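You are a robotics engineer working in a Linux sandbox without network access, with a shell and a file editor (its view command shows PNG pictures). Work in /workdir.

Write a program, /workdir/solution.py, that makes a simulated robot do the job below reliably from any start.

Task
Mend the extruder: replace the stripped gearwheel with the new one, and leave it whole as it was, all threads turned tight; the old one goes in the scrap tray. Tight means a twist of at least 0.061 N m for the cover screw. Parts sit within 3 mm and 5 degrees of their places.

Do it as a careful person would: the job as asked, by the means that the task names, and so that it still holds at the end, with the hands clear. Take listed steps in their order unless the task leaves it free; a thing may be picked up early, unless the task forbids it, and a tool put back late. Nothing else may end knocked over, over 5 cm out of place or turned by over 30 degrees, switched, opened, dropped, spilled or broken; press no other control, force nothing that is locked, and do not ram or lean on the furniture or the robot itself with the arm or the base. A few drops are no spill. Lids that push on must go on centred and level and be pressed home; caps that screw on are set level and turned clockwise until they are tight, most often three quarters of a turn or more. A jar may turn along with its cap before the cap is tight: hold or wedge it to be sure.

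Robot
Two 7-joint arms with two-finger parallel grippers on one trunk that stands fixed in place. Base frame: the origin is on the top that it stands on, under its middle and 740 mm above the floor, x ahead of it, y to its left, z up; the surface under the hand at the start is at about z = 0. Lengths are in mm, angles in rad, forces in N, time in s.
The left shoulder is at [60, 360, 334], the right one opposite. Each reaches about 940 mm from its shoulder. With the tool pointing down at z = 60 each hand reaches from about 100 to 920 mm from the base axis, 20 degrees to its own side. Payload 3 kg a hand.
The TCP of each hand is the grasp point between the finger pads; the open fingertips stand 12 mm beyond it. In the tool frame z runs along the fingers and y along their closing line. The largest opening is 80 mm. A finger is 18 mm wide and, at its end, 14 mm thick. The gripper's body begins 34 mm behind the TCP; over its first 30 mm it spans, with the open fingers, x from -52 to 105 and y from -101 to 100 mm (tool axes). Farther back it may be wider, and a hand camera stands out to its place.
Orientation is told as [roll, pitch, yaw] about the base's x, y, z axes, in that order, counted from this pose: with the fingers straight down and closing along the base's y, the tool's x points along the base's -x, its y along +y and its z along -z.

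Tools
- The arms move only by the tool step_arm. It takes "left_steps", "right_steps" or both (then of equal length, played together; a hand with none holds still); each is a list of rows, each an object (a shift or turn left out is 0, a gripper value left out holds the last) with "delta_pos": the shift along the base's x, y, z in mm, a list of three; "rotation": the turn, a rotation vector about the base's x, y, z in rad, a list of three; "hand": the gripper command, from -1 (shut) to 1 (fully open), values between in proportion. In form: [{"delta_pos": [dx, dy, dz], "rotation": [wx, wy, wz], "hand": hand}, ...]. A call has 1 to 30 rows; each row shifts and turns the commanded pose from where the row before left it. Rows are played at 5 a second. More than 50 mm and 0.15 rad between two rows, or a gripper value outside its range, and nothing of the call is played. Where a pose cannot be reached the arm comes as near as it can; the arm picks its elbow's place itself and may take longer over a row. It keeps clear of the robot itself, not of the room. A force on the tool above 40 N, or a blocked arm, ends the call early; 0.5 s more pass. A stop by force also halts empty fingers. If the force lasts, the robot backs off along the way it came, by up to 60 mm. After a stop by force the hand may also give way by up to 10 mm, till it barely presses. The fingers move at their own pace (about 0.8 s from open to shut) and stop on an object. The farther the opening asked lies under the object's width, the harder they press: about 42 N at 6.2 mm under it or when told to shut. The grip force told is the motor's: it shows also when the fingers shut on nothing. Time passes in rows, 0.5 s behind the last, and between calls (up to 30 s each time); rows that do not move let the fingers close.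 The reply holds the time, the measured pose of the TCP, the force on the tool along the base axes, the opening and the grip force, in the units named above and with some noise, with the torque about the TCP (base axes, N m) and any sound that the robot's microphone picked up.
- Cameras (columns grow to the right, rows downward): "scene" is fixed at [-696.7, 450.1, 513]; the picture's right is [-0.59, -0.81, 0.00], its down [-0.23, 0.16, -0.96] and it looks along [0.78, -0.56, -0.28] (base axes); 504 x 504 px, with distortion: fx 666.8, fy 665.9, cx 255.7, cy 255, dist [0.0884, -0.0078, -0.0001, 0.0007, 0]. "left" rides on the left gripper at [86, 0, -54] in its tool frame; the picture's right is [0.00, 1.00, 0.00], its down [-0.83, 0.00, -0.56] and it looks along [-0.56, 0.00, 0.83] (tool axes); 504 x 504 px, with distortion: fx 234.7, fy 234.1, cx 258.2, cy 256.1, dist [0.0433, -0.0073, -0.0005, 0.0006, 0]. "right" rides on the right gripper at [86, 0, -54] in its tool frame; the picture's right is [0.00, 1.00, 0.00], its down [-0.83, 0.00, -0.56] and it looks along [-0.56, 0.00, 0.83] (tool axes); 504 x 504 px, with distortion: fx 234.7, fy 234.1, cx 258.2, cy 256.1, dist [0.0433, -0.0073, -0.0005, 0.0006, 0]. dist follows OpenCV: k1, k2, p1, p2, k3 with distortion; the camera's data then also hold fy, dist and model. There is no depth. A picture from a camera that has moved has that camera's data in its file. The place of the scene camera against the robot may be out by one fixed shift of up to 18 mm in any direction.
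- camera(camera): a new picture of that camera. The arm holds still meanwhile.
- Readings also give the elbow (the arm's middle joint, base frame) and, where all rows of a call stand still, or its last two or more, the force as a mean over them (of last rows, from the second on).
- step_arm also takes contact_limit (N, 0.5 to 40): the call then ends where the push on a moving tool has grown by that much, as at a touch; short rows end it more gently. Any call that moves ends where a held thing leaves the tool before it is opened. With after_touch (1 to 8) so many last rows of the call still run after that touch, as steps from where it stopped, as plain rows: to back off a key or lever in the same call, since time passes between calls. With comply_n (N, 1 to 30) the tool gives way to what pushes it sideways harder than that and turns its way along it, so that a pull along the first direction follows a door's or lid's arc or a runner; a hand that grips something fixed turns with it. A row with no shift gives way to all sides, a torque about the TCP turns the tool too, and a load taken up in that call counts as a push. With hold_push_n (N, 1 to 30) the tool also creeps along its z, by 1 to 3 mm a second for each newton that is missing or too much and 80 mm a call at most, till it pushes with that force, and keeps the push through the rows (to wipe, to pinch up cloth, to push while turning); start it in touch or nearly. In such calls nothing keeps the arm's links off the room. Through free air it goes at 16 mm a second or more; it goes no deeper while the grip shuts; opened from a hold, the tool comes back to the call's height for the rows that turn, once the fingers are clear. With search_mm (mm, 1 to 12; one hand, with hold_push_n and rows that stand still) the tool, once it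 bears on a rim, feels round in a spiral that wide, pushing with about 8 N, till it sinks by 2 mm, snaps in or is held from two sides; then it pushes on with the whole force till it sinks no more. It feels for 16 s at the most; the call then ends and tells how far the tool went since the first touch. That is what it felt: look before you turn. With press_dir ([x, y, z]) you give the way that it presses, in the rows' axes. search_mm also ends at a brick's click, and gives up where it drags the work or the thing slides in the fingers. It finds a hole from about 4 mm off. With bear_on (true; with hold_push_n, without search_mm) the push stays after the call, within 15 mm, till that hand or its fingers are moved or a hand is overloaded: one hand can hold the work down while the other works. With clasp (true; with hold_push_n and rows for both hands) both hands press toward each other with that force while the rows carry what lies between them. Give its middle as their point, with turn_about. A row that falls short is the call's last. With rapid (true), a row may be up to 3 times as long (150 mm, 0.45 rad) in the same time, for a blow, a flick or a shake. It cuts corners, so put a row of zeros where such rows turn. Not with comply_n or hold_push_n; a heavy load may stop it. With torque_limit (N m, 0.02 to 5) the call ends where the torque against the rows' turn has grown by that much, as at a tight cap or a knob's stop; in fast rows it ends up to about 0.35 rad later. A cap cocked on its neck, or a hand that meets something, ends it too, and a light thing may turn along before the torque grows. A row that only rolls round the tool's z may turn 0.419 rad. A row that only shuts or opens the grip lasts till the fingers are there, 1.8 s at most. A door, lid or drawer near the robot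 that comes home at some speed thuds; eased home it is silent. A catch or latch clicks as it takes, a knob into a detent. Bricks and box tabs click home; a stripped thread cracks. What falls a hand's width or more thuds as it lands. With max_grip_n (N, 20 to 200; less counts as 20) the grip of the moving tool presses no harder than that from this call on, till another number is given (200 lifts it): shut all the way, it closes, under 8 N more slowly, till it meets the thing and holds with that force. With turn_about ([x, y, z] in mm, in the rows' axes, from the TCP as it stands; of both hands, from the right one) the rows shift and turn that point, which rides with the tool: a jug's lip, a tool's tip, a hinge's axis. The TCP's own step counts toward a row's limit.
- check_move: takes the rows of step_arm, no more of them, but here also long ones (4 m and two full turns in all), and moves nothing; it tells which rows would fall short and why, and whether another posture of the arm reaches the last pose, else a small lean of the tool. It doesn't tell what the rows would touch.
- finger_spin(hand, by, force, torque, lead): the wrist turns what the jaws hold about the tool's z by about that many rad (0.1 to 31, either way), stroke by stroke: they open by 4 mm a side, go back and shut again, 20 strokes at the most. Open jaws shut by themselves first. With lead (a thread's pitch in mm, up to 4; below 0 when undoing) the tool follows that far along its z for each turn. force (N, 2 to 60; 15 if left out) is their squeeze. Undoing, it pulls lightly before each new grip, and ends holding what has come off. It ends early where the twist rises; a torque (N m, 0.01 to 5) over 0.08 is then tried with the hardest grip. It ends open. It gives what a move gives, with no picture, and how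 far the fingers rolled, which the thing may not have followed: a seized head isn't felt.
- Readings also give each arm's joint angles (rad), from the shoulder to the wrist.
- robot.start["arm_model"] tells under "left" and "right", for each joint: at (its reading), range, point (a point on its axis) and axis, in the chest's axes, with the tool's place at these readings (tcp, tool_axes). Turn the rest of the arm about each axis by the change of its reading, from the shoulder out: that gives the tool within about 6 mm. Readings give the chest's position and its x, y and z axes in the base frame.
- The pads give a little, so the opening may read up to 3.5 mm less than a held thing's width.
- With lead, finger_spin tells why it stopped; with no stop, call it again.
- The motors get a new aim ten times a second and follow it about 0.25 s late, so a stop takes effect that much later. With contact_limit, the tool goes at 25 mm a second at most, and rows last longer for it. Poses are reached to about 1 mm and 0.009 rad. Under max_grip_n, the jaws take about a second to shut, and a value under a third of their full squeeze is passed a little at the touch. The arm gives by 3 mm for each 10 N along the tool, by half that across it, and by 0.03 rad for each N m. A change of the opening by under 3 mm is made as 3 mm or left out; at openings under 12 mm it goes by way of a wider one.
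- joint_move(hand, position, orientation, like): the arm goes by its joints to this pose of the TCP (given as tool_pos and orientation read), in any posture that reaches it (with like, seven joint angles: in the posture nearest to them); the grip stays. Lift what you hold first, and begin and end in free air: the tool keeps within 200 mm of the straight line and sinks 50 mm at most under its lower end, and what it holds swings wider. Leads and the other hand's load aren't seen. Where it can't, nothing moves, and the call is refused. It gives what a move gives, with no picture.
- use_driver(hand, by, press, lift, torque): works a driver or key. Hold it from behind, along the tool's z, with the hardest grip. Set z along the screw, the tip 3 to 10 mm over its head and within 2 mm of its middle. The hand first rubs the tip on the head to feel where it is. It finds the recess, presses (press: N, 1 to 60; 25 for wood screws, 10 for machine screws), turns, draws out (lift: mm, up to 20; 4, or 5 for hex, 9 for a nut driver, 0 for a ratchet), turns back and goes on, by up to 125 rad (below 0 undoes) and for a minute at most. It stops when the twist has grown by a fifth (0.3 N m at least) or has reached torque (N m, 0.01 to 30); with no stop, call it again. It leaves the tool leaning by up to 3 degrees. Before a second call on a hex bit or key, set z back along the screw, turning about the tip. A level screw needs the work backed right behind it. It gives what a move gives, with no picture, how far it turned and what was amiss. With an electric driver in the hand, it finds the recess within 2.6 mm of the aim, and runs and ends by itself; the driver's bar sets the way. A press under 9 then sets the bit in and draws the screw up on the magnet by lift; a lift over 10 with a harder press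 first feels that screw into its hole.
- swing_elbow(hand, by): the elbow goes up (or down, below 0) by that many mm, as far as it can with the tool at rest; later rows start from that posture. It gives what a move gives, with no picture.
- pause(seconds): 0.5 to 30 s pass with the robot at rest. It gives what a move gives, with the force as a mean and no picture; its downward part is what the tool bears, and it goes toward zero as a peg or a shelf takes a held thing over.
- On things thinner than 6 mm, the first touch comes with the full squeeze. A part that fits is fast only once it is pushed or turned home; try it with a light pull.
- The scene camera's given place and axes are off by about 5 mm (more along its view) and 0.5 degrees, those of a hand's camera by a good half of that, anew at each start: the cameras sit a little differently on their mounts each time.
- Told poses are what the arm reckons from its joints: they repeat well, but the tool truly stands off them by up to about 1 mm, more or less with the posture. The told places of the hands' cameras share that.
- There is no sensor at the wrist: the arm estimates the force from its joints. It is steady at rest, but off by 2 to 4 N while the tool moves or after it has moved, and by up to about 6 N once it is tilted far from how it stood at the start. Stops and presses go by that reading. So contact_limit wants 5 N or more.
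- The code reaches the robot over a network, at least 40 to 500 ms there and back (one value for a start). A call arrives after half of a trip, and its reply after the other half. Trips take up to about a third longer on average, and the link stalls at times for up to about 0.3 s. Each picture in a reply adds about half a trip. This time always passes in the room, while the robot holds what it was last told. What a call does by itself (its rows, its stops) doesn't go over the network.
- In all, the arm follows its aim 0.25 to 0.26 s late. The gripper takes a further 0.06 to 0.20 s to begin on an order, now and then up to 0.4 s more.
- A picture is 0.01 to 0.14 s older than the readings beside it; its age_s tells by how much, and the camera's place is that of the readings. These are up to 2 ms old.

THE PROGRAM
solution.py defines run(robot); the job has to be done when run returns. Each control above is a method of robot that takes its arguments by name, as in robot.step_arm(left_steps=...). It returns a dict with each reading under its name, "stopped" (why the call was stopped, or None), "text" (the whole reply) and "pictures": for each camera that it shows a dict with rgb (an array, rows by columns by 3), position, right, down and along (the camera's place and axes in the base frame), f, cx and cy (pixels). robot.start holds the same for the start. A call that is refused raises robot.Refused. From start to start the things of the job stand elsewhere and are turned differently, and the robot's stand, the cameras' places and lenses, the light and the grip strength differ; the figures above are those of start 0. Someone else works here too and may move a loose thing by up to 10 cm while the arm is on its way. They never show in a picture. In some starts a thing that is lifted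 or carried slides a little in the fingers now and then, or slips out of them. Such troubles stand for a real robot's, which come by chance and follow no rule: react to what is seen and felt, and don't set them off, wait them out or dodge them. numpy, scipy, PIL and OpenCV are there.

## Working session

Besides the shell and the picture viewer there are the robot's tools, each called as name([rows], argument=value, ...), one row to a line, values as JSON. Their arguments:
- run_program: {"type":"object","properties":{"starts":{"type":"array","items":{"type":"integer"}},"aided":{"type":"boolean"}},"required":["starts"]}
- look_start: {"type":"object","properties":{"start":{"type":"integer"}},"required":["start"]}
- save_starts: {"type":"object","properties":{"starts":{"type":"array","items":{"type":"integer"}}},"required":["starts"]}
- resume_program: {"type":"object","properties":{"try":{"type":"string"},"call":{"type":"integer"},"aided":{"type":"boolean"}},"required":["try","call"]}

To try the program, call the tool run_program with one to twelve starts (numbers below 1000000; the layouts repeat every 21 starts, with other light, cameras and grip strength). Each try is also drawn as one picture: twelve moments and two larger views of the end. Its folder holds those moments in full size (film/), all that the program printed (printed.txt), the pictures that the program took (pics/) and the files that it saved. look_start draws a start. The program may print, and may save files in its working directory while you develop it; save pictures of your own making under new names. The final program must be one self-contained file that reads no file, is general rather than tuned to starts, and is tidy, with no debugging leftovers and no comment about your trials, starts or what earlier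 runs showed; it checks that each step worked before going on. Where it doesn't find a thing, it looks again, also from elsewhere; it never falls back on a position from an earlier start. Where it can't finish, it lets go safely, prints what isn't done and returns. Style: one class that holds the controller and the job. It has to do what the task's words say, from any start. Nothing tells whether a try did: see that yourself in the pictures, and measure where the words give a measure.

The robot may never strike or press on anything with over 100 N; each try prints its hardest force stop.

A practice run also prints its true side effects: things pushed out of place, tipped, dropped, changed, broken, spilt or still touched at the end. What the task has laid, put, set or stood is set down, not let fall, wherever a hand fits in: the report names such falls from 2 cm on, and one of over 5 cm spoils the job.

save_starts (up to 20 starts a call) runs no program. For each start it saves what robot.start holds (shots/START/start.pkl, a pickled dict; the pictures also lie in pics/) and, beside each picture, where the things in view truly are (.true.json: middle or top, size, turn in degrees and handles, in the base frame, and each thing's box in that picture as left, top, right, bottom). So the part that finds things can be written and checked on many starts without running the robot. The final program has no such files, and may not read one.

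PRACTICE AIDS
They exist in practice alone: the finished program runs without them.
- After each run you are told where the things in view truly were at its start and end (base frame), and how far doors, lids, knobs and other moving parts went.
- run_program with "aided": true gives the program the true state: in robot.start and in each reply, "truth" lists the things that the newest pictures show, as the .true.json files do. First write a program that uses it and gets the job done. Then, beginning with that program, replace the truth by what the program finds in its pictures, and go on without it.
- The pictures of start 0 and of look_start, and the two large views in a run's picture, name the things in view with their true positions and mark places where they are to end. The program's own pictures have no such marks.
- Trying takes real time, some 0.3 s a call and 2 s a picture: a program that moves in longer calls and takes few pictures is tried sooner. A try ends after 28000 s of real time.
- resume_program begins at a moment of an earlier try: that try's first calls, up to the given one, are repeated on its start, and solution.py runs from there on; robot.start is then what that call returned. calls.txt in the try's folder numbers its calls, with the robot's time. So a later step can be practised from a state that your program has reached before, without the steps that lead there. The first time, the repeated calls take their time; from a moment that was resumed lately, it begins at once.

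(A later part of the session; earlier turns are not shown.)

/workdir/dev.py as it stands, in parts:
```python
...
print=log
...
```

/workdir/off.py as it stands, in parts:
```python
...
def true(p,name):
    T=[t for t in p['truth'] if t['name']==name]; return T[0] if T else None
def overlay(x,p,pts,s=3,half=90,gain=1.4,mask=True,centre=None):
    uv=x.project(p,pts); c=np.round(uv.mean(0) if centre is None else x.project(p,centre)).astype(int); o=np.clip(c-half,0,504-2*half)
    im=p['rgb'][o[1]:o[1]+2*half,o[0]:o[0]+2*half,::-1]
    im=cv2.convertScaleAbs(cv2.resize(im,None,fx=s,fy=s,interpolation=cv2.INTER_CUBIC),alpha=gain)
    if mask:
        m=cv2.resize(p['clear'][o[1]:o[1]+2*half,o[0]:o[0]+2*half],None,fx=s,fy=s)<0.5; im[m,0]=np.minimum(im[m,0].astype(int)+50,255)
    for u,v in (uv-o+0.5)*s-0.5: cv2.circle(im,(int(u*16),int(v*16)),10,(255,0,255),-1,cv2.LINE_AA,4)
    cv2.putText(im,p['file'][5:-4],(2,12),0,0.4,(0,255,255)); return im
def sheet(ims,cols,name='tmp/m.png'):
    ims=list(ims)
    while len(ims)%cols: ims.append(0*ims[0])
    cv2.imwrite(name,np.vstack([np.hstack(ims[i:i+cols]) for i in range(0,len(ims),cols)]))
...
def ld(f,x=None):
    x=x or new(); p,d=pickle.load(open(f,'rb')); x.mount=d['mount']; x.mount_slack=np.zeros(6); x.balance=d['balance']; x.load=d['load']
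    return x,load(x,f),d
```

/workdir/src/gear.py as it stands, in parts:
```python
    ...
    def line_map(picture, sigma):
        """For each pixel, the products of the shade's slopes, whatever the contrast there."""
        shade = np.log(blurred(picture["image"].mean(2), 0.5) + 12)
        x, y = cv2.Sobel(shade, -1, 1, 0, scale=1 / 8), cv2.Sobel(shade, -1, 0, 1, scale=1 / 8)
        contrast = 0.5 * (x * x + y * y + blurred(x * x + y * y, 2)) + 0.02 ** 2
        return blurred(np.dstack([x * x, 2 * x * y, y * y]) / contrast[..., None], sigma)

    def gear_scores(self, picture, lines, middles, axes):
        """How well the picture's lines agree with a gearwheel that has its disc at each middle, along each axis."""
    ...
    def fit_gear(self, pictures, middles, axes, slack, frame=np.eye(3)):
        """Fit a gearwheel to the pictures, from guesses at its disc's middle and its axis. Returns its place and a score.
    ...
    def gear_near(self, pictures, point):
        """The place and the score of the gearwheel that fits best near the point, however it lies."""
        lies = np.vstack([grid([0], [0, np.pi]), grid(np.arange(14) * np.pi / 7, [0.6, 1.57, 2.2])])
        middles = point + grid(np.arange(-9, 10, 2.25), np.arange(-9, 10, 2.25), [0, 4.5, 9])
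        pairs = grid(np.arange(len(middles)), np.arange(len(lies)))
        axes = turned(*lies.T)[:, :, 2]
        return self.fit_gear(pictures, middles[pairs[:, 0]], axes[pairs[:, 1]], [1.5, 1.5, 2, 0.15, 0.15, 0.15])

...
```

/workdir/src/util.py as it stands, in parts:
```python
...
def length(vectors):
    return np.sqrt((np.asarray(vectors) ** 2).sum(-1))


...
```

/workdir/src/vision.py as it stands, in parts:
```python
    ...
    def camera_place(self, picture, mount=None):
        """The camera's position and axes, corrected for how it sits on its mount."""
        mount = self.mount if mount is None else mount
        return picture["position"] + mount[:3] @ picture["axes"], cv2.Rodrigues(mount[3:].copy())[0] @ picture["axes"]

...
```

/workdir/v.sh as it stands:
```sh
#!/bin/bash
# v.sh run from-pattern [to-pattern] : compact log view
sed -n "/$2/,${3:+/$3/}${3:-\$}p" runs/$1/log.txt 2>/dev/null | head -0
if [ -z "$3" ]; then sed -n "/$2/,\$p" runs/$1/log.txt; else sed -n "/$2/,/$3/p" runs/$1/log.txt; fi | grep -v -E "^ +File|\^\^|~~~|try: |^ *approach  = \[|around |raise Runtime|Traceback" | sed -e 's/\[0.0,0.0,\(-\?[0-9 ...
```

run_program(starts=[7,3,8,19], aided=true)

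```text
start 7: the program ran to its end; ended at 264 s after 139 calls; force stops 0; side effects: none; picture: runs/031_start7/film.png
truly, at the start (base frame, mm): gearwheel middle [141.0, -220.0, 16.0], turned -106.0 degrees; extruder cover middle [253.0, -155.0, 70.0], turned -90.0 degrees; cover screw middle [253.0, -128.0, 75.0], turned -90.0 degrees; cover screw middle [253.0, -182.0, 75.0], turned -90.0 degrees; stripped gearwheel middle [253.0, -160.0, 62.0], turned -90.0 degrees; scrap top [248.0, -5.0, 4.0], turned -90.0 degrees; red hex driver middle [319.0, -387.0, 78.0], turned -88.0 degrees; extruder leaflet middle [490.0, -153.0, 133.0], turned -91.0 degrees; purple knob middle [225.0, -501.0, 10.0], turned -75.0 degrees; tool stand middle [285.0, -342.0, 23.0], turned -88.0 degrees; brown mailer left lid wing middle [276.0, -602.0, 2.0], turned to 0.0 degrees (shut 90.0, open 0.0); mailer leaflet middle [554.0, -710.0, 133.0], turned -90.0 degrees; brown mailer left back ear middle [184.0, -588.0, 2.0], turned to 0.0 degrees (shut 90.0, open 0.0); brown mailer tuck flap middle [360.0, -710.0, 2.0], turned to -0.0 degrees (shut 90.0, open 0.0); brown mailer lid middle [275.0, -710.0, 2.0], turned to -0.0 degrees (shut 90.0, open 0.0); extruder body middle [253.0, -155.0, 37.0], turned -90.0 degrees
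truly, at the end (base frame, mm): gearwheel middle [141.0, -220.0, 16.0], turned -106.0 degrees; extruder cover middle [254.0, -153.0, 70.0], turned -90.0 degrees; cover screw middle [253.0, -127.0, 80.0], turned 70.0 degrees; cover screw middle [253.0, -181.0, 80.0], turned 107.0 degrees; stripped gearwheel middle [253.0, -159.0, 62.0], turned -90.0 degrees; scrap top [248.0, -5.0, 4.0], turned -90.0 degrees; extruder body middle [254.0, -154.0, 37.0], turned -90.0 degrees; scrap tray middle [248.0, -5.0, 13.0], turned -90.0 degrees; tool stand middle [285.0, -342.0, 23.0], turned -88.0 degrees; extruder leaflet middle [490.0, -153.0, 133.0], turned -91.0 degrees; red hex driver middle [319.0, -387.0, 78.0], turned -88.0 degrees; fan grille middle [258.0, 155.0, 16.0], turned -90.0 degrees; purple knob middle [225.0, -501.0, 10.0], turned -75.0 degrees; brown mailer left inner wall middle [95.0, -518.0, 2.0], turned to 0.0 degrees (shut 90.0, open 0.0); brown mailer left wall top middle [95.0, -550.0, 2.0], turned to 0.0 degrees (shut 90.0, open 0.0)
truly, parts that move: brown mailer left lid wing turns from 90 (shut) to 0 (open) degrees: 0 at the start, 0 to 0 on the way, 0 at the end; brown mailer left back ear turns from 90 (shut) to 0 (open) degrees: 0 at the start, 0 to 0 on the way, 0 at the end; brown mailer tuck flap turns from 90 (shut) to 0 (open) degrees: -0 at the start, -0 to -0 on the way, -0 at the end; brown mailer lid turns from 90 (shut) to 0 (open) degrees: -0 at the start, -0 to -0 on the way, -0 at the end; light switch rocker turns from -7 (shut) to 7 (open) degrees: 7 at the start, 7 to 7 on the way, 7 at the end; brown mailer left inner wall turns from 90 (shut) to 0 (open) degrees: 0 at the start, 0 to 0 on the way, 0 at the end; brown mailer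 left wall top turns from 90 (shut) to 0 (open) degrees: 0 at the start, 0 to 0 on the way, 0 at the end

start 3: the program ran to its end; ended at 686 s after 357 calls; force stops 0; side effects: none; picture: runs/031_start3/film.png
truly, at the start (base frame, mm): gearwheel middle [39.0, -180.0, 16.0], turned 84.0 degrees; extruder cover middle [203.0, -155.0, 70.0], turned -90.0 degrees; scrap top [198.0, -5.0, 4.0], turned -90.0 degrees; red hex driver middle [265.0, -379.0, 78.0], turned -85.0 degrees; mailer leaflet middle [504.0, -710.0, 133.0], turned -90.0 degrees; extruder leaflet middle [450.0, -171.0, 133.0], turned -87.0 degrees; blue hex driver middle [313.0, 140.0, 83.0], turned -90.0 degrees; brown mailer tuck flap middle [310.0, -710.0, 2.0], turned to -0.0 degrees (shut 90.0, open 0.0); tool stand middle [227.0, -336.0, 23.0], turned -85.0 degrees
truly, at the end (base frame, mm): gearwheel middle [39.0, -180.0, 16.0], turned 84.0 degrees; extruder cover middle [304.0, -89.0, 8.0], turned 0.0 degrees; stripped gearwheel middle [203.0, -158.0, 62.0], turned -89.0 degrees; scrap top [198.0, -5.0, 4.0], turned -90.0 degrees; extruder body middle [203.0, -153.0, 37.0], turned -89.0 degrees; scrap tray middle [198.0, -5.0, 13.0], turned -90.0 degrees; extruder leaflet middle [450.0, -171.0, 133.0], turned -87.0 degrees; blue hex driver middle [313.0, 140.0, 83.0], turned -90.0 degrees; fan grille middle [208.0, 155.0, 16.0], turned -90.0 degrees; tool stand middle [227.0, -336.0, 23.0], turned -85.0 degrees; red hex driver middle [265.0, -379.0, 78.0], turned -85.0 degrees; front cowl middle [295.0, 255.0, 15.0], turned -90.0 degrees; brown mailer right inner wall middle [45.0, -902.0, 2.0], turned to 0.0 degrees (shut 90.0, open 0.0); brown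 mailer right wall top middle [45.0, -870.0, 2.0], turned to 0.0 degrees (shut 90.0, open 0.0); blue pulley middle [175.0, -918.0, 10.0], turned -90.0 degrees; brown mailer right outer wall middle [45.0, -837.0, 2.0], turned to 0.0 degrees (shut 90.0, open 0.0)
truly, parts that move: brown mailer tuck flap turns from 90 (shut) to 0 (open) degrees: -0 at the start, -0 to -0 on the way, -0 at the end; brown mailer left inner wall turns from 90 (shut) to 0 (open) degrees: 0 at the start, 0 to 0 on the way, 0 at the end; brown mailer left wall top turns from 90 (shut) to 0 (open) degrees: 0 at the start, 0 to 0 on the way, 0 at the end; brown mailer left outer wall turns from 90 (shut) to 0 (open) degrees: 0 at the start, 0 to 0 on the way, 0 at the end; brown mailer left front ear turns from 90 (shut) to 0 (open) degrees: -0 at the start, -0 to -0 on the way, -0 at the end; brown mailer left back ear turns from 90 (shut) to 0 (open) degrees: 0 at the start, 0 to 0 on the way, 0 at the end; brown mailer left lid wing turns from 90 (shut) to 0 (open) degrees: 0 at the start, 0 to 0 on the way, 0 at the end; brown mailer right inner wall turns from 90 (shut) to 0 (open) degrees: 0 at the start, 0 to 0 on the way, 0 at the end

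start 8: the program ran to its end; ended at 1068 s after 279 calls; force stops 0; side effects: ex gear is still touched; picture: runs/031_start8/film.png
truly, at the start (base frame, mm): gearwheel middle [319.0, -366.0, 16.0], turned -69.0 degrees; extruder cover middle [253.0, -205.0, 70.0], turned -90.0 degrees; cover screw middle [253.0, -178.0, 75.0], turned -90.0 degrees; cover screw middle [253.0, -232.0, 75.0], turned -90.0 degrees; stripped gearwheel middle [253.0, -210.0, 62.0], turned -90.0 degrees; scrap top [248.0, -55.0, 4.0], turned -90.0 degrees; extruder leaflet middle [471.0, -216.0, 133.0], turned -89.0 degrees; red hex driver middle [247.0, -417.0, 78.0], turned -77.0 degrees; mailer leaflet middle [554.0, -760.0, 133.0], turned -90.0 degrees; purple knob middle [225.0, -551.0, 10.0], turned -75.0 degrees; brown mailer left lid wing middle [276.0, -652.0, 2.0], turned to 0.0 degrees (shut 90.0, open 0.0); scrap tray middle [248.0, -55.0, 13.0], turned -90.0 degrees; tool stand middle [204.0, -380.0, 23.0], turned -77.0 degrees; light switch rocker middle [734.0, -750.0, 453.0], turned to 7.0 degrees (shut -7.0, open 7.0); extruder body middle [253.0, -205.0, 37.0], turned -90.0 degrees; fan grille middle [258.0, 105.0, 16.0], turned -90.0 degrees
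truly, at the end (base frame, mm): gearwheel middle [76.0, -161.0, 35.0], turned -117.0 degrees; extruder cover middle [253.0, -205.0, 70.0], turned -90.0 degrees; cover screw middle [253.0, -178.0, 75.0], turned -90.0 degrees; cover screw middle [253.0, -232.0, 75.0], turned -90.0 degrees; stripped gearwheel middle [253.0, -210.0, 62.0], turned -90.0 degrees; scrap top [248.0, -55.0, 4.0], turned -90.0 degrees; extruder body middle [253.0, -205.0, 37.0], turned -90.0 degrees; scrap tray middle [248.0, -55.0, 13.0], turned -90.0 degrees; fan grille middle [258.0, 105.0, 16.0], turned -90.0 degrees; brown mailer right inner wall middle [95.0, -952.0, 2.0], turned to 0.0 degrees (shut 90.0, open 0.0); brown mailer right wall top middle [95.0, -920.0, 2.0], turned to 0.0 degrees (shut 90.0, open 0.0); brown mailer right outer wall middle [95.0, -887.0, 2.0], turned to 0.0 degrees (shut 90.0, open 0.0); brown mailer right front ear middle [6.0, -882.0, 2.0], turned to -0.0 degrees (shut 90.0, open 0.0); extruder leaflet middle [471.0, -216.0, 133.0], turned -89.0 degrees; blue pulley middle [225.0, -968.0, 10.0], turned -90.0 degrees; brown mailer right back ear middle [185.0, -882.0, 2.0], turned to 0.0 degrees (shut 90.0, open 0.0)
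truly, parts that move: brown mailer left lid wing turns from 90 (shut) to 0 (open) degrees: 0 at the start, 0 to 0 on the way, 0 at the end; light switch rocker turns from -7 (shut) to 7 (open) degrees: 7 at the start, 7 to 7 on the way, 7 at the end; brown mailer left inner wall turns from 90 (shut) to 0 (open) degrees: 0 at the start, 0 to 0 on the way, 0 at the end; brown mailer left back ear turns from 90 (shut) to 0 (open) degrees: 0 at the start, 0 to 0 on the way, 0 at the end; brown mailer left wall top turns from 90 (shut) to 0 (open) degrees: 0 at the start, 0 to 0 on the way, 0 at the end; brown mailer left front ear turns from 90 (shut) to 0 (open) degrees: -0 at the start, -0 to -0 on the way, -0 at the end; brown mailer lid turns from 90 (shut) to 0 (open) degrees: -0 at the start, -0 to -0 on the way, -0 at the end; brown mailer tuck flap turns from 90 (shut) to 0 (open) degrees: -0 at the start, -0 to -0 on the way, -0 at the end

start 19: the program ran to its end; ended at 463 s after 242 calls; force stops 0; side effects: ex gear is still touched; picture: runs/031_start19/film.png
truly, at the start (base frame, mm): gearwheel middle [315.0, -410.0, 16.0], turned -10.0 degrees; extruder cover middle [253.0, -305.0, 70.0], turned -90.0 degrees; cover screw middle [253.0, -278.0, 75.0], turned -90.0 degrees; cover screw middle [253.0, -332.0, 75.0], turned -90.0 degrees; stripped gearwheel middle [253.0, -310.0, 62.0], turned -90.0 degrees; scrap top [248.0, -155.0, 4.0], turned -90.0 degrees; red hex driver middle [204.0, -519.0, 78.0], turned -104.0 degrees; blue hex driver middle [363.0, -10.0, 83.0], turned -90.0 degrees; extruder leaflet middle [474.0, -306.0, 133.0], turned -88.0 degrees; purple knob middle [225.0, -651.0, 10.0], turned -75.0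 degrees; tool stand middle [183.0, -466.0, 23.0], turned -104.0 degrees; brown mailer left lid wing middle [276.0, -752.0, 2.0], turned to 0.0 degrees (shut 90.0, open 0.0); extruder body middle [253.0, -305.0, 37.0], turned -90.0 degrees; print head leaflet middle [532.0, 235.0, 133.0], turned -90.0 degrees; front cowl middle [345.0, 105.0, 15.0], turned -90.0 degrees; brown mailer left back ear middle [185.0, -738.0, 2.0], turned to 0.0 degrees (shut 90.0, open 0.0)
truly, at the end (base frame, mm): gearwheel middle [295.0, -440.0, 35.0], turned 5.0 degrees; extruder cover middle [253.0, -305.0, 70.0], turned -90.0 degrees; cover screw middle [253.0, -278.0, 75.0], turned -90.0 degrees; scrap top [248.0, -155.0, 4.0], turned -90.0 degrees; tool stand middle [183.0, -466.0, 23.0], turned -104.0 degrees; extruder body middle [253.0, -305.0, 37.0], turned -90.0 degrees; extruder leaflet middle [474.0, -306.0, 133.0], turned -88.0 degrees; purple knob middle [225.0, -651.0, 10.0], turned -75.0 degrees; scrap tray middle [248.0, -155.0, 13.0], turned -90.0 degrees; brown mailer left inner wall middle [95.0, -668.0, 2.0], turned to 0.0 degrees (shut 90.0, open 0.0); brown mailer left lid wing middle [276.0, -752.0, 2.0], turned to 0.0 degrees (shut 90.0, open 0.0); brown mailer left back ear middle [185.0, -738.0, 2.0], turned to 0.0 degrees (shut 90.0, open 0.0); brown mailer left wall top middle [95.0, -700.0, 2.0], turned to 0.0 degrees (shut 90.0, open 0.0); brown mailer left outer wall middle [95.0, -732.0, 2.0], turned to 0.0 degrees (shut 90.0, open 0.0); brown mailer left front ear middle [6.0, -738.0, 2.0], turned to -0.0 degrees (shut 90.0, open 0.0); brown mailer lid middle [275.0, -860.0, 2.0], turned to -0.0 degrees (shut 90.0, open 0.0)
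truly, parts that move: brown mailer left lid wing turns from 90 (shut) to 0 (open) degrees: 0 at the start, 0 to 0 on the way, 0 at the end; brown mailer left back ear turns from 90 (shut) to 0 (open) degrees: 0 at the start, 0 to 0 on the way, 0 at the end; brown mailer left inner wall turns from 90 (shut) to 0 (open) degrees: 0 at the start, 0 to 0 on the way, 0 at the end; brown mailer left wall top turns from 90 (shut) to 0 (open) degrees: 0 at the start, 0 to 0 on the way, 0 at the end; brown mailer lid turns from 90 (shut) to 0 (open) degrees: -0 at the start, -0 to -0 on the way, -0 at the end; brown mailer left outer wall turns from 90 (shut) to 0 (open) degrees: 0 at the start, 0 to 0 on the way, 0 at the end; brown mailer left front ear turns from 90 (shut) to 0 (open) degrees: -0 at the start, -0 to -0 on the way, -0 at the end
```

```bash
cd /workdir && python3 dg.py 031 | cut -c1-1500; tail -5 runs/031_start7/log.txt
```

```text
031_start19 survey survey find grip DROP from [ 295.2  -375.8    79.35   -3.8     0.22] find survey g0.86 g0.58 g0.84 g0.54 g0.70 g0.58 g0.74 g0.59 survey grip g0.94 grip_gear=False find g0.81 survey g0.64 g0.48 g0.99 g0.50 g0.32 g0.46 g0.59 g1.03 survey grip g1.38 set_aside approach=None RuntimeError: there is no free place to set it down END 242 462.5
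031_start3 survey ts(0 7.10) [4.5,0.5] ts(1 6.48) weak0.35 [4.4,4.7] survey gripC DROP from [115.63 -91.71  51.61  -1.56   0.  ] weak0.11 set_aside approach=None findC gripC approach=None weak0.33 set_aside weak0.29 t18.8 findC survey ref ref ref ref gripC approach=None {'left hand out of reach, approached as far as the arm can': "row 16 (row 16: the arm would} DROP from [ 154.7  -226.4    83.7     0.02    0.4 ] weak0.06 set_aside approach=None findC gripC weak0.45 set_aside weak0.26 t21.0 findC gripC DROP from [ 190.03 -172.72   99.46   -1.56    0.01] weak0.06 set_aside approach=None findC survey gripC weak0.59 weak0.35 set_aside weak0.36 t16.7 findC gripC weak0.55 t12.3 approach=None grip_cover=False findC gripC weak0.53 t12.4 approach=None grip_cover=False findC gripC weak0.49 t12.5 approach=None grip_cover=False findC gripC weak0.48 t12.5 approach=None grip_cover=False RuntimeError: the cover could not be picked up END 357 686.2
031_start7 survey ts(0 7.10) [4.4,0.5] ts(1 6.48) weak0.37 [4.5,4.6] survey gripC t82.0 TypeError: 'NoneType' object is not subscriptable END 139 264.3
031_start8 survey survey find g1.52 grip DROP from [ 309.76 -344.81   95.1    -0.2    -0.17] find survey g1.47 grip g1.04 g1.32 g0.79 set_aside g1.08 find {'left hand out of reach, approached as far as the arm can': "row 1 (row 1: the arm would m} g0.64 survey ref ref ref g1.13 ref ref g0.68 g1.10 g0.54 g0.68 g1.11 approach=None approach=None g0.92 ref ref ref ref ref ref ref ref ref ref ref ref ref approach=None ref ref ref ref ref ref ref ref ref ref ref approach=None g0.00 survey g0.65 g0.72 g1.04 ref approach=None ref approach=None g0.00 g0.81 ref ref g0.53 g0.66 g0.83 survey g1.43 grip g1.49 g1.46 g0.74 set_aside approach=None RuntimeError: there is no free place to set it down END 279 1068.1
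    hand = self.held[1].T @ FINGERS_DOWN
           ~~~~~~~~~^^^
TypeError: 'NoneType' object is not subscriptable

END 139 264.3
```

```bash
cd /workdir && F='s/ (old|tra|drv|bod)\[[^ ]*//g; s/step_arm.*touch"\}//'; W=160 ./v.sh 031_start7 '> grip_cover' | sed -E "$F" | head -9; echo; W=175 ./v.sh 031_start3 'DROP' | sed -E "$F" | grep -v -E "^(around|> surv|hold|pic[0-9]+ t=[0-9.]+ [^ ]+ w=[0-9.]+ *$|joint|! .*check_move|fit = .*,.*,.*,.*,.*,.*,.*\]\))" | head -75
```

```text
> grip_cover t=246.1 
pic16 t=253.3 [252.7,-154.1,103.6,-1.56,0] w=56.4
fit = (<[253.2,-154.1,78.3] -90.0> [0.84]) 
lower ([253.18,-154.14,77.8,-1.57,0]) = -0.30 
hold = True 
grip_cover = True 
! t=260.4  [253.3, -153.6, 82.0] [0, 1.2, -0.6]
lower ([253.23,-154.13,77.84,-1.57,0]) = -0.04 
drop(frac); x.lay_cover_aside(); x.pick_up_cover(x.extruder)

DROP from [115.63 -91.71 51.61 -1.56 0. ]
pic17 t=302.2 [115.7,-91.4,51.6,-1.56,0] w=56.6 cov[116,-91,8]y-89t0 scr[115,-65,13]y40t0 scr[116,-119,13]y163t0
fit = (<[111.9,-96.9,51.3] [-26.9,4.7,-90.4]> [0.11]) 
> set_aside t=302.2 
approach = None 
> find_cover t=307.0 
fit = (<[115.6,-91.0,16.2] [-0.4,0.8,-89.2]> [0.94,0.92]) 
fit = (<[115.6,-91.1,16.3] [0.5,-1.1,90.8]> [0.82,0.81]) 
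> grip_cover t=317.3 
approach = None 
fit = (<[116.0,-91.5,16.2] [-0.4,0.8,-90.2]> [0.66]) 
lower ([115.96,-91.52,18.21,-3.14,-0.4]) = -0.81 
grip_cover = True 
pic22 t=337.8 [116.3,-91.6,37.8,-3.15,-0.4] w=69.4 cov[116,-92,28]y-89t0 scr[116,-65,33]y40t0 scr[117,-119,33]y163t0
fit = (<[109.2,-91.7,34.8] [-2.7,-0.2,-90.2]> [0.33]) 
> set_aside t=337.8 
pic23 t=341.0 [114.6,-89.9,43.0,-3.14,-0.34] w=69.4 cov[115,-90,33]y-89t3 scr[114,-63,38]y41t3 scr[115,-117,39]y163t3
fit = (<[101.7,-89.7,37.9] [-0.4,-0.2,-89.6]> [0.29]) 
! t=347.9  [114.7, -89.8, 18.8] [-0.3, -0.4, 1.6]
lower ([114.57,-89.92,21.24,-3.13,-0.34] 8 12) = -2.44 
set_aside = <[101.9,-89.6,13.6] [0,-0.2,-89.6]> 
> find_cover t=351.0 
pic24 t=357.4 [94.6,-121.4,65.0,-1.8,0.41] w=79.5 cov[115,-90,8]y-89t0 scr[114,-63,13]y41t0 scr[115,-117,13]y163t0
fit = (<[102.4,-87.8,10.8] [42.0,-10.8,-101.4]> [0.27,0.26]) 
fit = (<[102.8,-91.2,17.2] [-18.7,-5.0,99.2]> [0.12,0.15]) 
search = <[114.2,-89.4,14.5] [-1.1,1.5,-89.3]> 
fit = (<[115.0,-89.8,15.8] [0.5,0.1,-88.8]> [0.84,0.81]) 
fit = (<[115.0,-89.9,15.8] [-0.6,-0.2,91.2]> [0.72,0.69]) 
> grip_cover t=434.9 
approach = None 
fit = (<[115.0,-89.4,15.8] [0.5,0.1,-88.9]> [0.97]) 
lower ([114.97,-89.36,17.83,0.02,0.4]) = 0.17 
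grip_cover = True 
! t=462.6 step_arm {'left hand out of reach, approached as far as the arm can': "row 16 (row 16: the arm would meet the robot's body; short by 6.0 mm and 0 rad)"} [154.7, -226
DROP from [ 154.7 -226.4 83.7 0.02 0.4 ]
pic32 t=465.9 [154.8,-226.3,83.6,0.02,0.4] w=79.9 cov[151,-226,13]y-87t15 scr[147,-200,17]y39t15 scr[150,-253,17]y164t15
fit = (<[149.8,-228.0,82.0] [14.5,3.5,-87.9]> [0.06]) 
> set_aside t=465.9 
approach = None 
> find_cover t=470.8 
fit = (<[148.1,-225.7,20.0] [17.5,0,-87.1]> [0.64,0.83]) 
fit = (<[148.0,-225.8,20.0] [-17.7,-0.1,92.9]> [0.55,0.66]) 
> grip_cover t=478.9 
fit = (<[148.4,-225.9,20.1] [17.5,0,-86.9]> [0.62]) 
lower ([148.83,-233.9,21.12,-1.52,-0.2]) = 0.08 
grip_cover = True 
pic37 t=491.8 [149.0,-233.7,41.3,-1.52,-0.2] w=39.3 cov[150,-225,33]y-88t15 scr[147,-199,38]y39t15 scr[148,-253,37]y163t15
fit = (<[147.8,-227.5,39.7] [15.6,-0.9,-86.9]> [0.45]) 
> set_aside t=491.8 
pic38 t=498.6 [306.1,-89.3,46.2,0,-0.18] w=39.3 cov[298,-88,38]y0t17 scr[271,-90,42]y128t17 scr[324,-90,44]y-108t17
fit = (<[298.2,-90.1,45.4] [18.9,-1.8,0.9]> [0.26]) 
! t=505.4  [306.3, -90.0, 21.0] [-1.3, 0.4, 1.0]
lower ([306.12,-89.3,22.26,0,-0.15] 8 12) = -1.26 
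set_aside = <[298.4,-90.8,20.5] [18.8,0,0.8]> 
> find_cover t=508.5 
pic39 t=511.1 [319.9,-91.3,70.9,-0.01,0.2] w=56.3 cov[297,-89,8]y0t0 scr[271,-89,13]y126t0 scr[324,-89,13]y-108t0
fit = (<[297.3,-88.4,15.6] [1.6,-0.3,0]> [0.91,0.89]) 
fit = (<[297.2,-88.4,15.7] [-1.8,0.2,179.9]> [0.78,0.71]) 
> grip_cover t=514.6 
fit = (<[297.8,-88.2,15.6] [1.6,-0.3,-0.1]> [0.75]) 
lower ([297.77,-88.21,15.15,0,0]) = -0.05 
grip_cover = True 
DROP from [ 190.03 -172.72 99.46 -1.56 0.01]
pic42 t=537.9 [190.0,-172.1,99.2,-1.56,0.01] w=56.6 cov[106,-181,13]y-115t165 scr[127,-159,3]y4t77
fit = (<[190.3,-170.0,98.5] [-0.7,-3.7,-91.9]> [0.06]) 
> set_aside t=537.9 
approach = None 
> find_cover t=542.7 
fit = (<[189.7,-169.0,93.4] [6.6,6.3,-104.6]> [0.08,0.11]) 
fit = (<[194.0,-173.8,102.3] [-13.2,7.0,86.0]> [0.09,0.14]) 
search = <[106.3,-181.3,11.4] [6.3,-0.3,-114.1]> 
fit = (<[105.7,-180.4,13.5] [16.3,-1.3,-114.5]> [0.57,0.66]) 
fit = (<[106.5,-180.7,12.5] [-13.8,3.0,65.1]> [0.43,0.42]) 
> grip_cover t=580.1 
fit = (<[105.9,-180.1,13.5] [16.3,-1.2,-114.6]> [0.59]) 
```

```bash
cd /workdir && F='s/ (old|tra|drv|bod|cov|scr)\[[^ ]*//g; s/step_arm.*touch"\}//; s/,11.0\]/]/g; s/\.0([],])/\1/g'; for s in 19 8; do W=175 ./v.sh 031_start$s 'DROP' | sed -E "$F" | grep -v -E "^(around|> surv|hold|pic[0-9]+ t=[0-9.]+ [^ ]+ w=[0-9.]+ *$|joint|! .*check_move|approach = \[|brown|self|x\.|elif|require|pose)" | awk '!(/^fit_gear/ && $0 ~ /> 0\.[0-9]+\) cpu/)' | sed -E 's/^pic([0-9]+) t=([0-9]+)\.[0-9] \[([-0-9.]+,[-0-9.]+,[-0-9.]+,[-0-9.]+,[-0-9.]+)\]/p\1 t\2 \3/' | awk '/^p[0-9]+ .*new/{k++; if(k>4 && k%4) next} {print}' | head -62; echo; done
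```

```text
DROP from [ 295.2 -375.8 79.35 -3.8 0.22]
> find_gear t=91.9 (new gearwheel)
p16 t98 290.1,-60.4,379.9,0,0.45 w=37.1 new[296,-440,11]y6t120
gear_spots = ([296,-432] [302,-390] [320,-406] [318,-428] [304,-456] [282,-450] [210,-420]) 
gear_spots = ([296,-432] [306,-386] [318,-406] [324,-428] [296,-408] [312,-452] [282,-450]) 
fit_gear = (<[295.1,-425.8,21.1] [180,57.1,86.1]> 1.62) cpu 6
> grip_gear t=248.3 
fit_gear = (<[296.6,-424.7,21.1] [180,57.1,86.1]> 0.94) 
grip_gear = False 
> find_gear t=260.4 (new gearwheel)
gear_spots = ([296,-432] [296,-408] [310,-454] [318,-408] [322,-430] [306,-388] [286,-452]) 
fit_gear = (<[295.7,-453.7,7.5] [0,49.6,88.8]> 1.03) cpu 6
gear_spots = ([296,-432] [318,-408] [296,-410] [310,-386] [296,-454] [318,-432] [212,-420]) 
fit_gear = (<[295.2,-426,21.5] [-180,56.9,86.9]> 1.58) cpu 5
> grip_gear t=441.3 
fit_gear = (<[296.5,-423.8,21.5] [-180,56.9,86.9]> 1.38) 
fit_gear = (<[296,-426.9,20.2] [-180,56.4,88.3]> 1.59) 
lower ([295.94,-432.96,21.52,-1.62,-0.4]) = -0.32 
p72 t458 295.6,-433.2,21.3,-1.62,-0.4 w=24.4 new[295,-440,11]y5t120
fit_gear = (<[296.2,-424.1,21.1] [180,52.8,87.4]> 1.80) 
sight_held_gear = [2.97,6.16,2.62] 
grip_gear = True 
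> set_aside t=462.5 
approach = None 
RuntimeError: there is no free place to set it down

END 242 462.5

DROP from [ 309.76 -344.81 95.1 -0.2 -0.17]
> find_gear t=93.6 (new gearwheel)
p16 t98 289.9,-60,380.3,0,0.45 w=37.1 new[267,-338,11]y-113t120
gear_spots = ([272,-346] [302,-352] [254,-324] [336,-364] [316,-374] [278,-324] [250,-346]) 
fit_gear = (<[279.8,-340.6,19.9] [180,60.1,-10.2]> 1.47) cpu 6
> grip_gear t=114.7 
fit_gear = (<[280.2,-340.9,19.9] [180,60.1,-10.2]> 1.04) 
fit_gear = (<[280,-340.8,20.2] [180,60.7,-10]> 1.32) 
lower ([275.08,-339.23,21.43,-0.02,0.6]) = 0.07 
p22 t137 275.1,-339.3,21.6,-0.02,0.6 w=24.4 new[266,-338,11]y-113t120
fit_gear = (<[280.6,-339,17.5] [180,61.8,-0.5]> 0.79) 
sight_held_gear = [-1.8,10.06,-2.66] 
grip_gear = True cpu 3
> set_aside t=140.9 
p23 t146 91.3,-161.8,43.3,0,0.75 w=24.4 new[81,-161,34]y-108t112
fit_gear = (<[95.5,-160.7,40.6] [180,71.1,0.6]> 1.08) 
sight_held_gear = [0.28,8.81,-2.65] 
lower ([100.83,-161.41,19.46,-3.12,0.75] 8 12) = 4.04 
set_aside = <[96.4,-162.7,21.4] [179.9,-68.9,174]> 
> find_gear t=172.8 (new gearwheel)
! t=173.8 step_arm {'left hand out of reach, approached as far as the arm can': "row 1 (row 1: the arm would meet the robot's body; short by 6.0 mm and 0 rad)"} [91.8, -162.1,
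p24 t183 77.7,-182.2,72.9,-2,0.21 w=43.5 new[76,-162,11]y-117t120
gear_spots = ([86,-168] [66,-158] [258,-256] [216,-258] [258,-282] [-78,-326] [-56,-92]) 
fit_gear = (<[88.6,-167.8,19.6] [180,58.2,-25.9]> 1.13) cpu 6
fit_gear = (<[250.4,-212.1,72.3] [180,50,-73.1]> 1.10) cpu 5
fit_gear = (<[247.7,-273.5,11.2] [180,85.3,178.2]> 1.11) cpu 6
approach = None cpu 148
approach = None cpu 128
approach = None cpu 233
approach = None cpu 178
gear_spots = ([88,-166] [68,-156] [-76,-326] [294,-80] [212,-332] [-50,-92] [294,-32]) 
fit_gear = (<[264.4,-210.3,59.9] [0,31.2,-177.4]> 1.04) cpu 6
approach = None cpu 126
approach = None cpu 125
gear_spots = ([88,-166] [68,-156] [-76,-326] [-32,-296] [212,-332] [60,-280] [-38,-96]) 
fit_gear = (<[87.8,-168.1,18.2] [180,61,-25.2]> 1.43) cpu 5
> grip_gear t=1047.3 
fit_gear = (<[87.3,-166.8,18.2] [180,61,-25.2]> 1.49) 
fit_gear = (<[88.2,-167.6,19.3] [180,60.5,-24]> 1.46) 
lower ([80.01,-164.27,21.82,-3.9,-0.1]) = -0.42 
fit_gear = (<[86.5,-169,20.7] [180,48.3,-43.1]> 0.74) 
sight_held_gear = [0.66,8.01,2.4] 
grip_gear = True 
> set_aside t=1068.1 
approach = None 
RuntimeError: there is no free place to set it down

END 279 1068.1
```

```bash
cd /workdir && cat > e21.py <<'E'
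exec(open('off.py').read())
ims=[]
for run,ax in (('031_start19',[0.05,-0.866,-0.5]),('031_start8',None)):
    fs=sorted(glob.glob(f'runs/{run}/p*_see_gear.pkl'))
    for a,b in zip(fs[::2],fs[1::2]):
        x,P,d=ld(a); _,Q,_=ld(b,x); T=true(Q,'gearwheel') or true(P,'gearwheel')
        if not T or T['tilt']<100: continue
        c=np.array(T['centre']); cam,axs=x.camera_place(P); aim=cam+axs[2]*(11-cam[2])/axs[2][2]
        if length(aim-c)>17: continue
        axis=np.array(ax or ([-.85,.15,-.5] if c[0]>200 else [-.78,.37,-.5]))
        pl,s=x.fit_gear([P,Q],c-5*axis,axis,[1,1,1,.1,.1,.1])
        one=[x.gear_scores(R,x.line_map(R,.5),(pl[0]+11*pl[1][:,2])[None],pl[1][None,:,2])[0] for R in (P,Q)]
        g,s2=x.gear_near([P,Q],aim)
        print(a[5:21],'true start',round(s,2),np.round(one,2),(pl[0]+16*pl[1][:,2]-c).round(1),'| near',round(s2,2),(g[0]+16*g[1][:,2]-c).round(1),g[1][:,2],'dist',[round(length(x.camera_place(R)[0]-c)) for R in (P,Q)])
        for R in (P,Q): ims.append(overlay(x,R,(pl[0]+11*pl[1][:,2])[None],s=2.6,half=38,mask=False))
sheet(ims[:16],8)
E
python3 e21.py
```

```text
031_start19/p019 true start 1.0 [0.53 1.46] [-0.3 -0.4 -0. ] | near 0.82 [-7.4 -8.8  3.8] [ 0.22 -0.97 -0.05] dist [171, 135]
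031_start19/p040 true start 1.64 [1.67 1.61] [-0.6 -0.3  0.1] | near 1.62 [ 0.  -0.9 -0.8] [-0.03 -0.83 -0.55] dist [142, 142]
031_start19/p043 true start 1.0 [0.69 1.29] [-0.1 -0.3  0.1] | near 0.81 [-0.9  0.   4. ] [ 0.2  -0.98 -0.01] dist [176, 140]
031_start19/p048 true start 1.02 [0.67 1.35] [-0.5 -0.3 -0.2] | near 0.55 [1.7 2.  0.9] [-0.88 -0.47 -0.04] dist [172, 135]
031_start19/p069 true start 1.6 [1.56 1.63] [-0.2 -0.4  0.3] | near 1.59 [-1.1  0.3  1.4] [-0.04 -0.83 -0.55] dist [142, 142]
031_start8/p019_ true start 1.46 [1.62 1.31] [-0.9 -0.1  0.7] | near 1.47 [-0.7 -0.3  1.3] [-0.85  0.16 -0.5 ] dist [140, 141]
031_start8/p024_ true start 1.36 [1.34 1.38] [-0.8  0.3  0.5] | near 0.62 [  1.5 -12.7  -0.3] [-0.94  0.34  0.01] dist [144, 145]
031_start8/p029_ true start 1.14 [0.83 1.43] [-0.4  0.1  0.3] | near 1.14 [-0.7  0.4  0.2] [-0.81  0.37 -0.46] dist [217, 176]
031_start8/p031_ true start 1.54 [1.38 1.67] [-0.8 -0.4 -0.1] | near 0.72 [-17.    2.   -0.6] [-0.87  0.5   0.03] dist [136, 136]
031_start8/p050_ true start 1.23 [1.26 1.21] [ 0.  -0.5 -0.3] | near 1.25 [ 0.2 -0.5 -0.9] [-0.81  0.33 -0.49] dist [137, 133]
031_start8/p052_ true start 1.03 [1.15 0.9 ] [ 0.2 -0.6  0.4] | near 0.68 [ 0.1 -1.1  8.8] [-0.99  0.11  0.11] dist [136, 137]
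031_start8/p069_ true start 1.45 [1.38 1.51] [-0.6  0.2  0.5] | near 1.44 [-0.8 -0.1 -0.3] [-0.79  0.37 -0.49] dist [137, 138]
```

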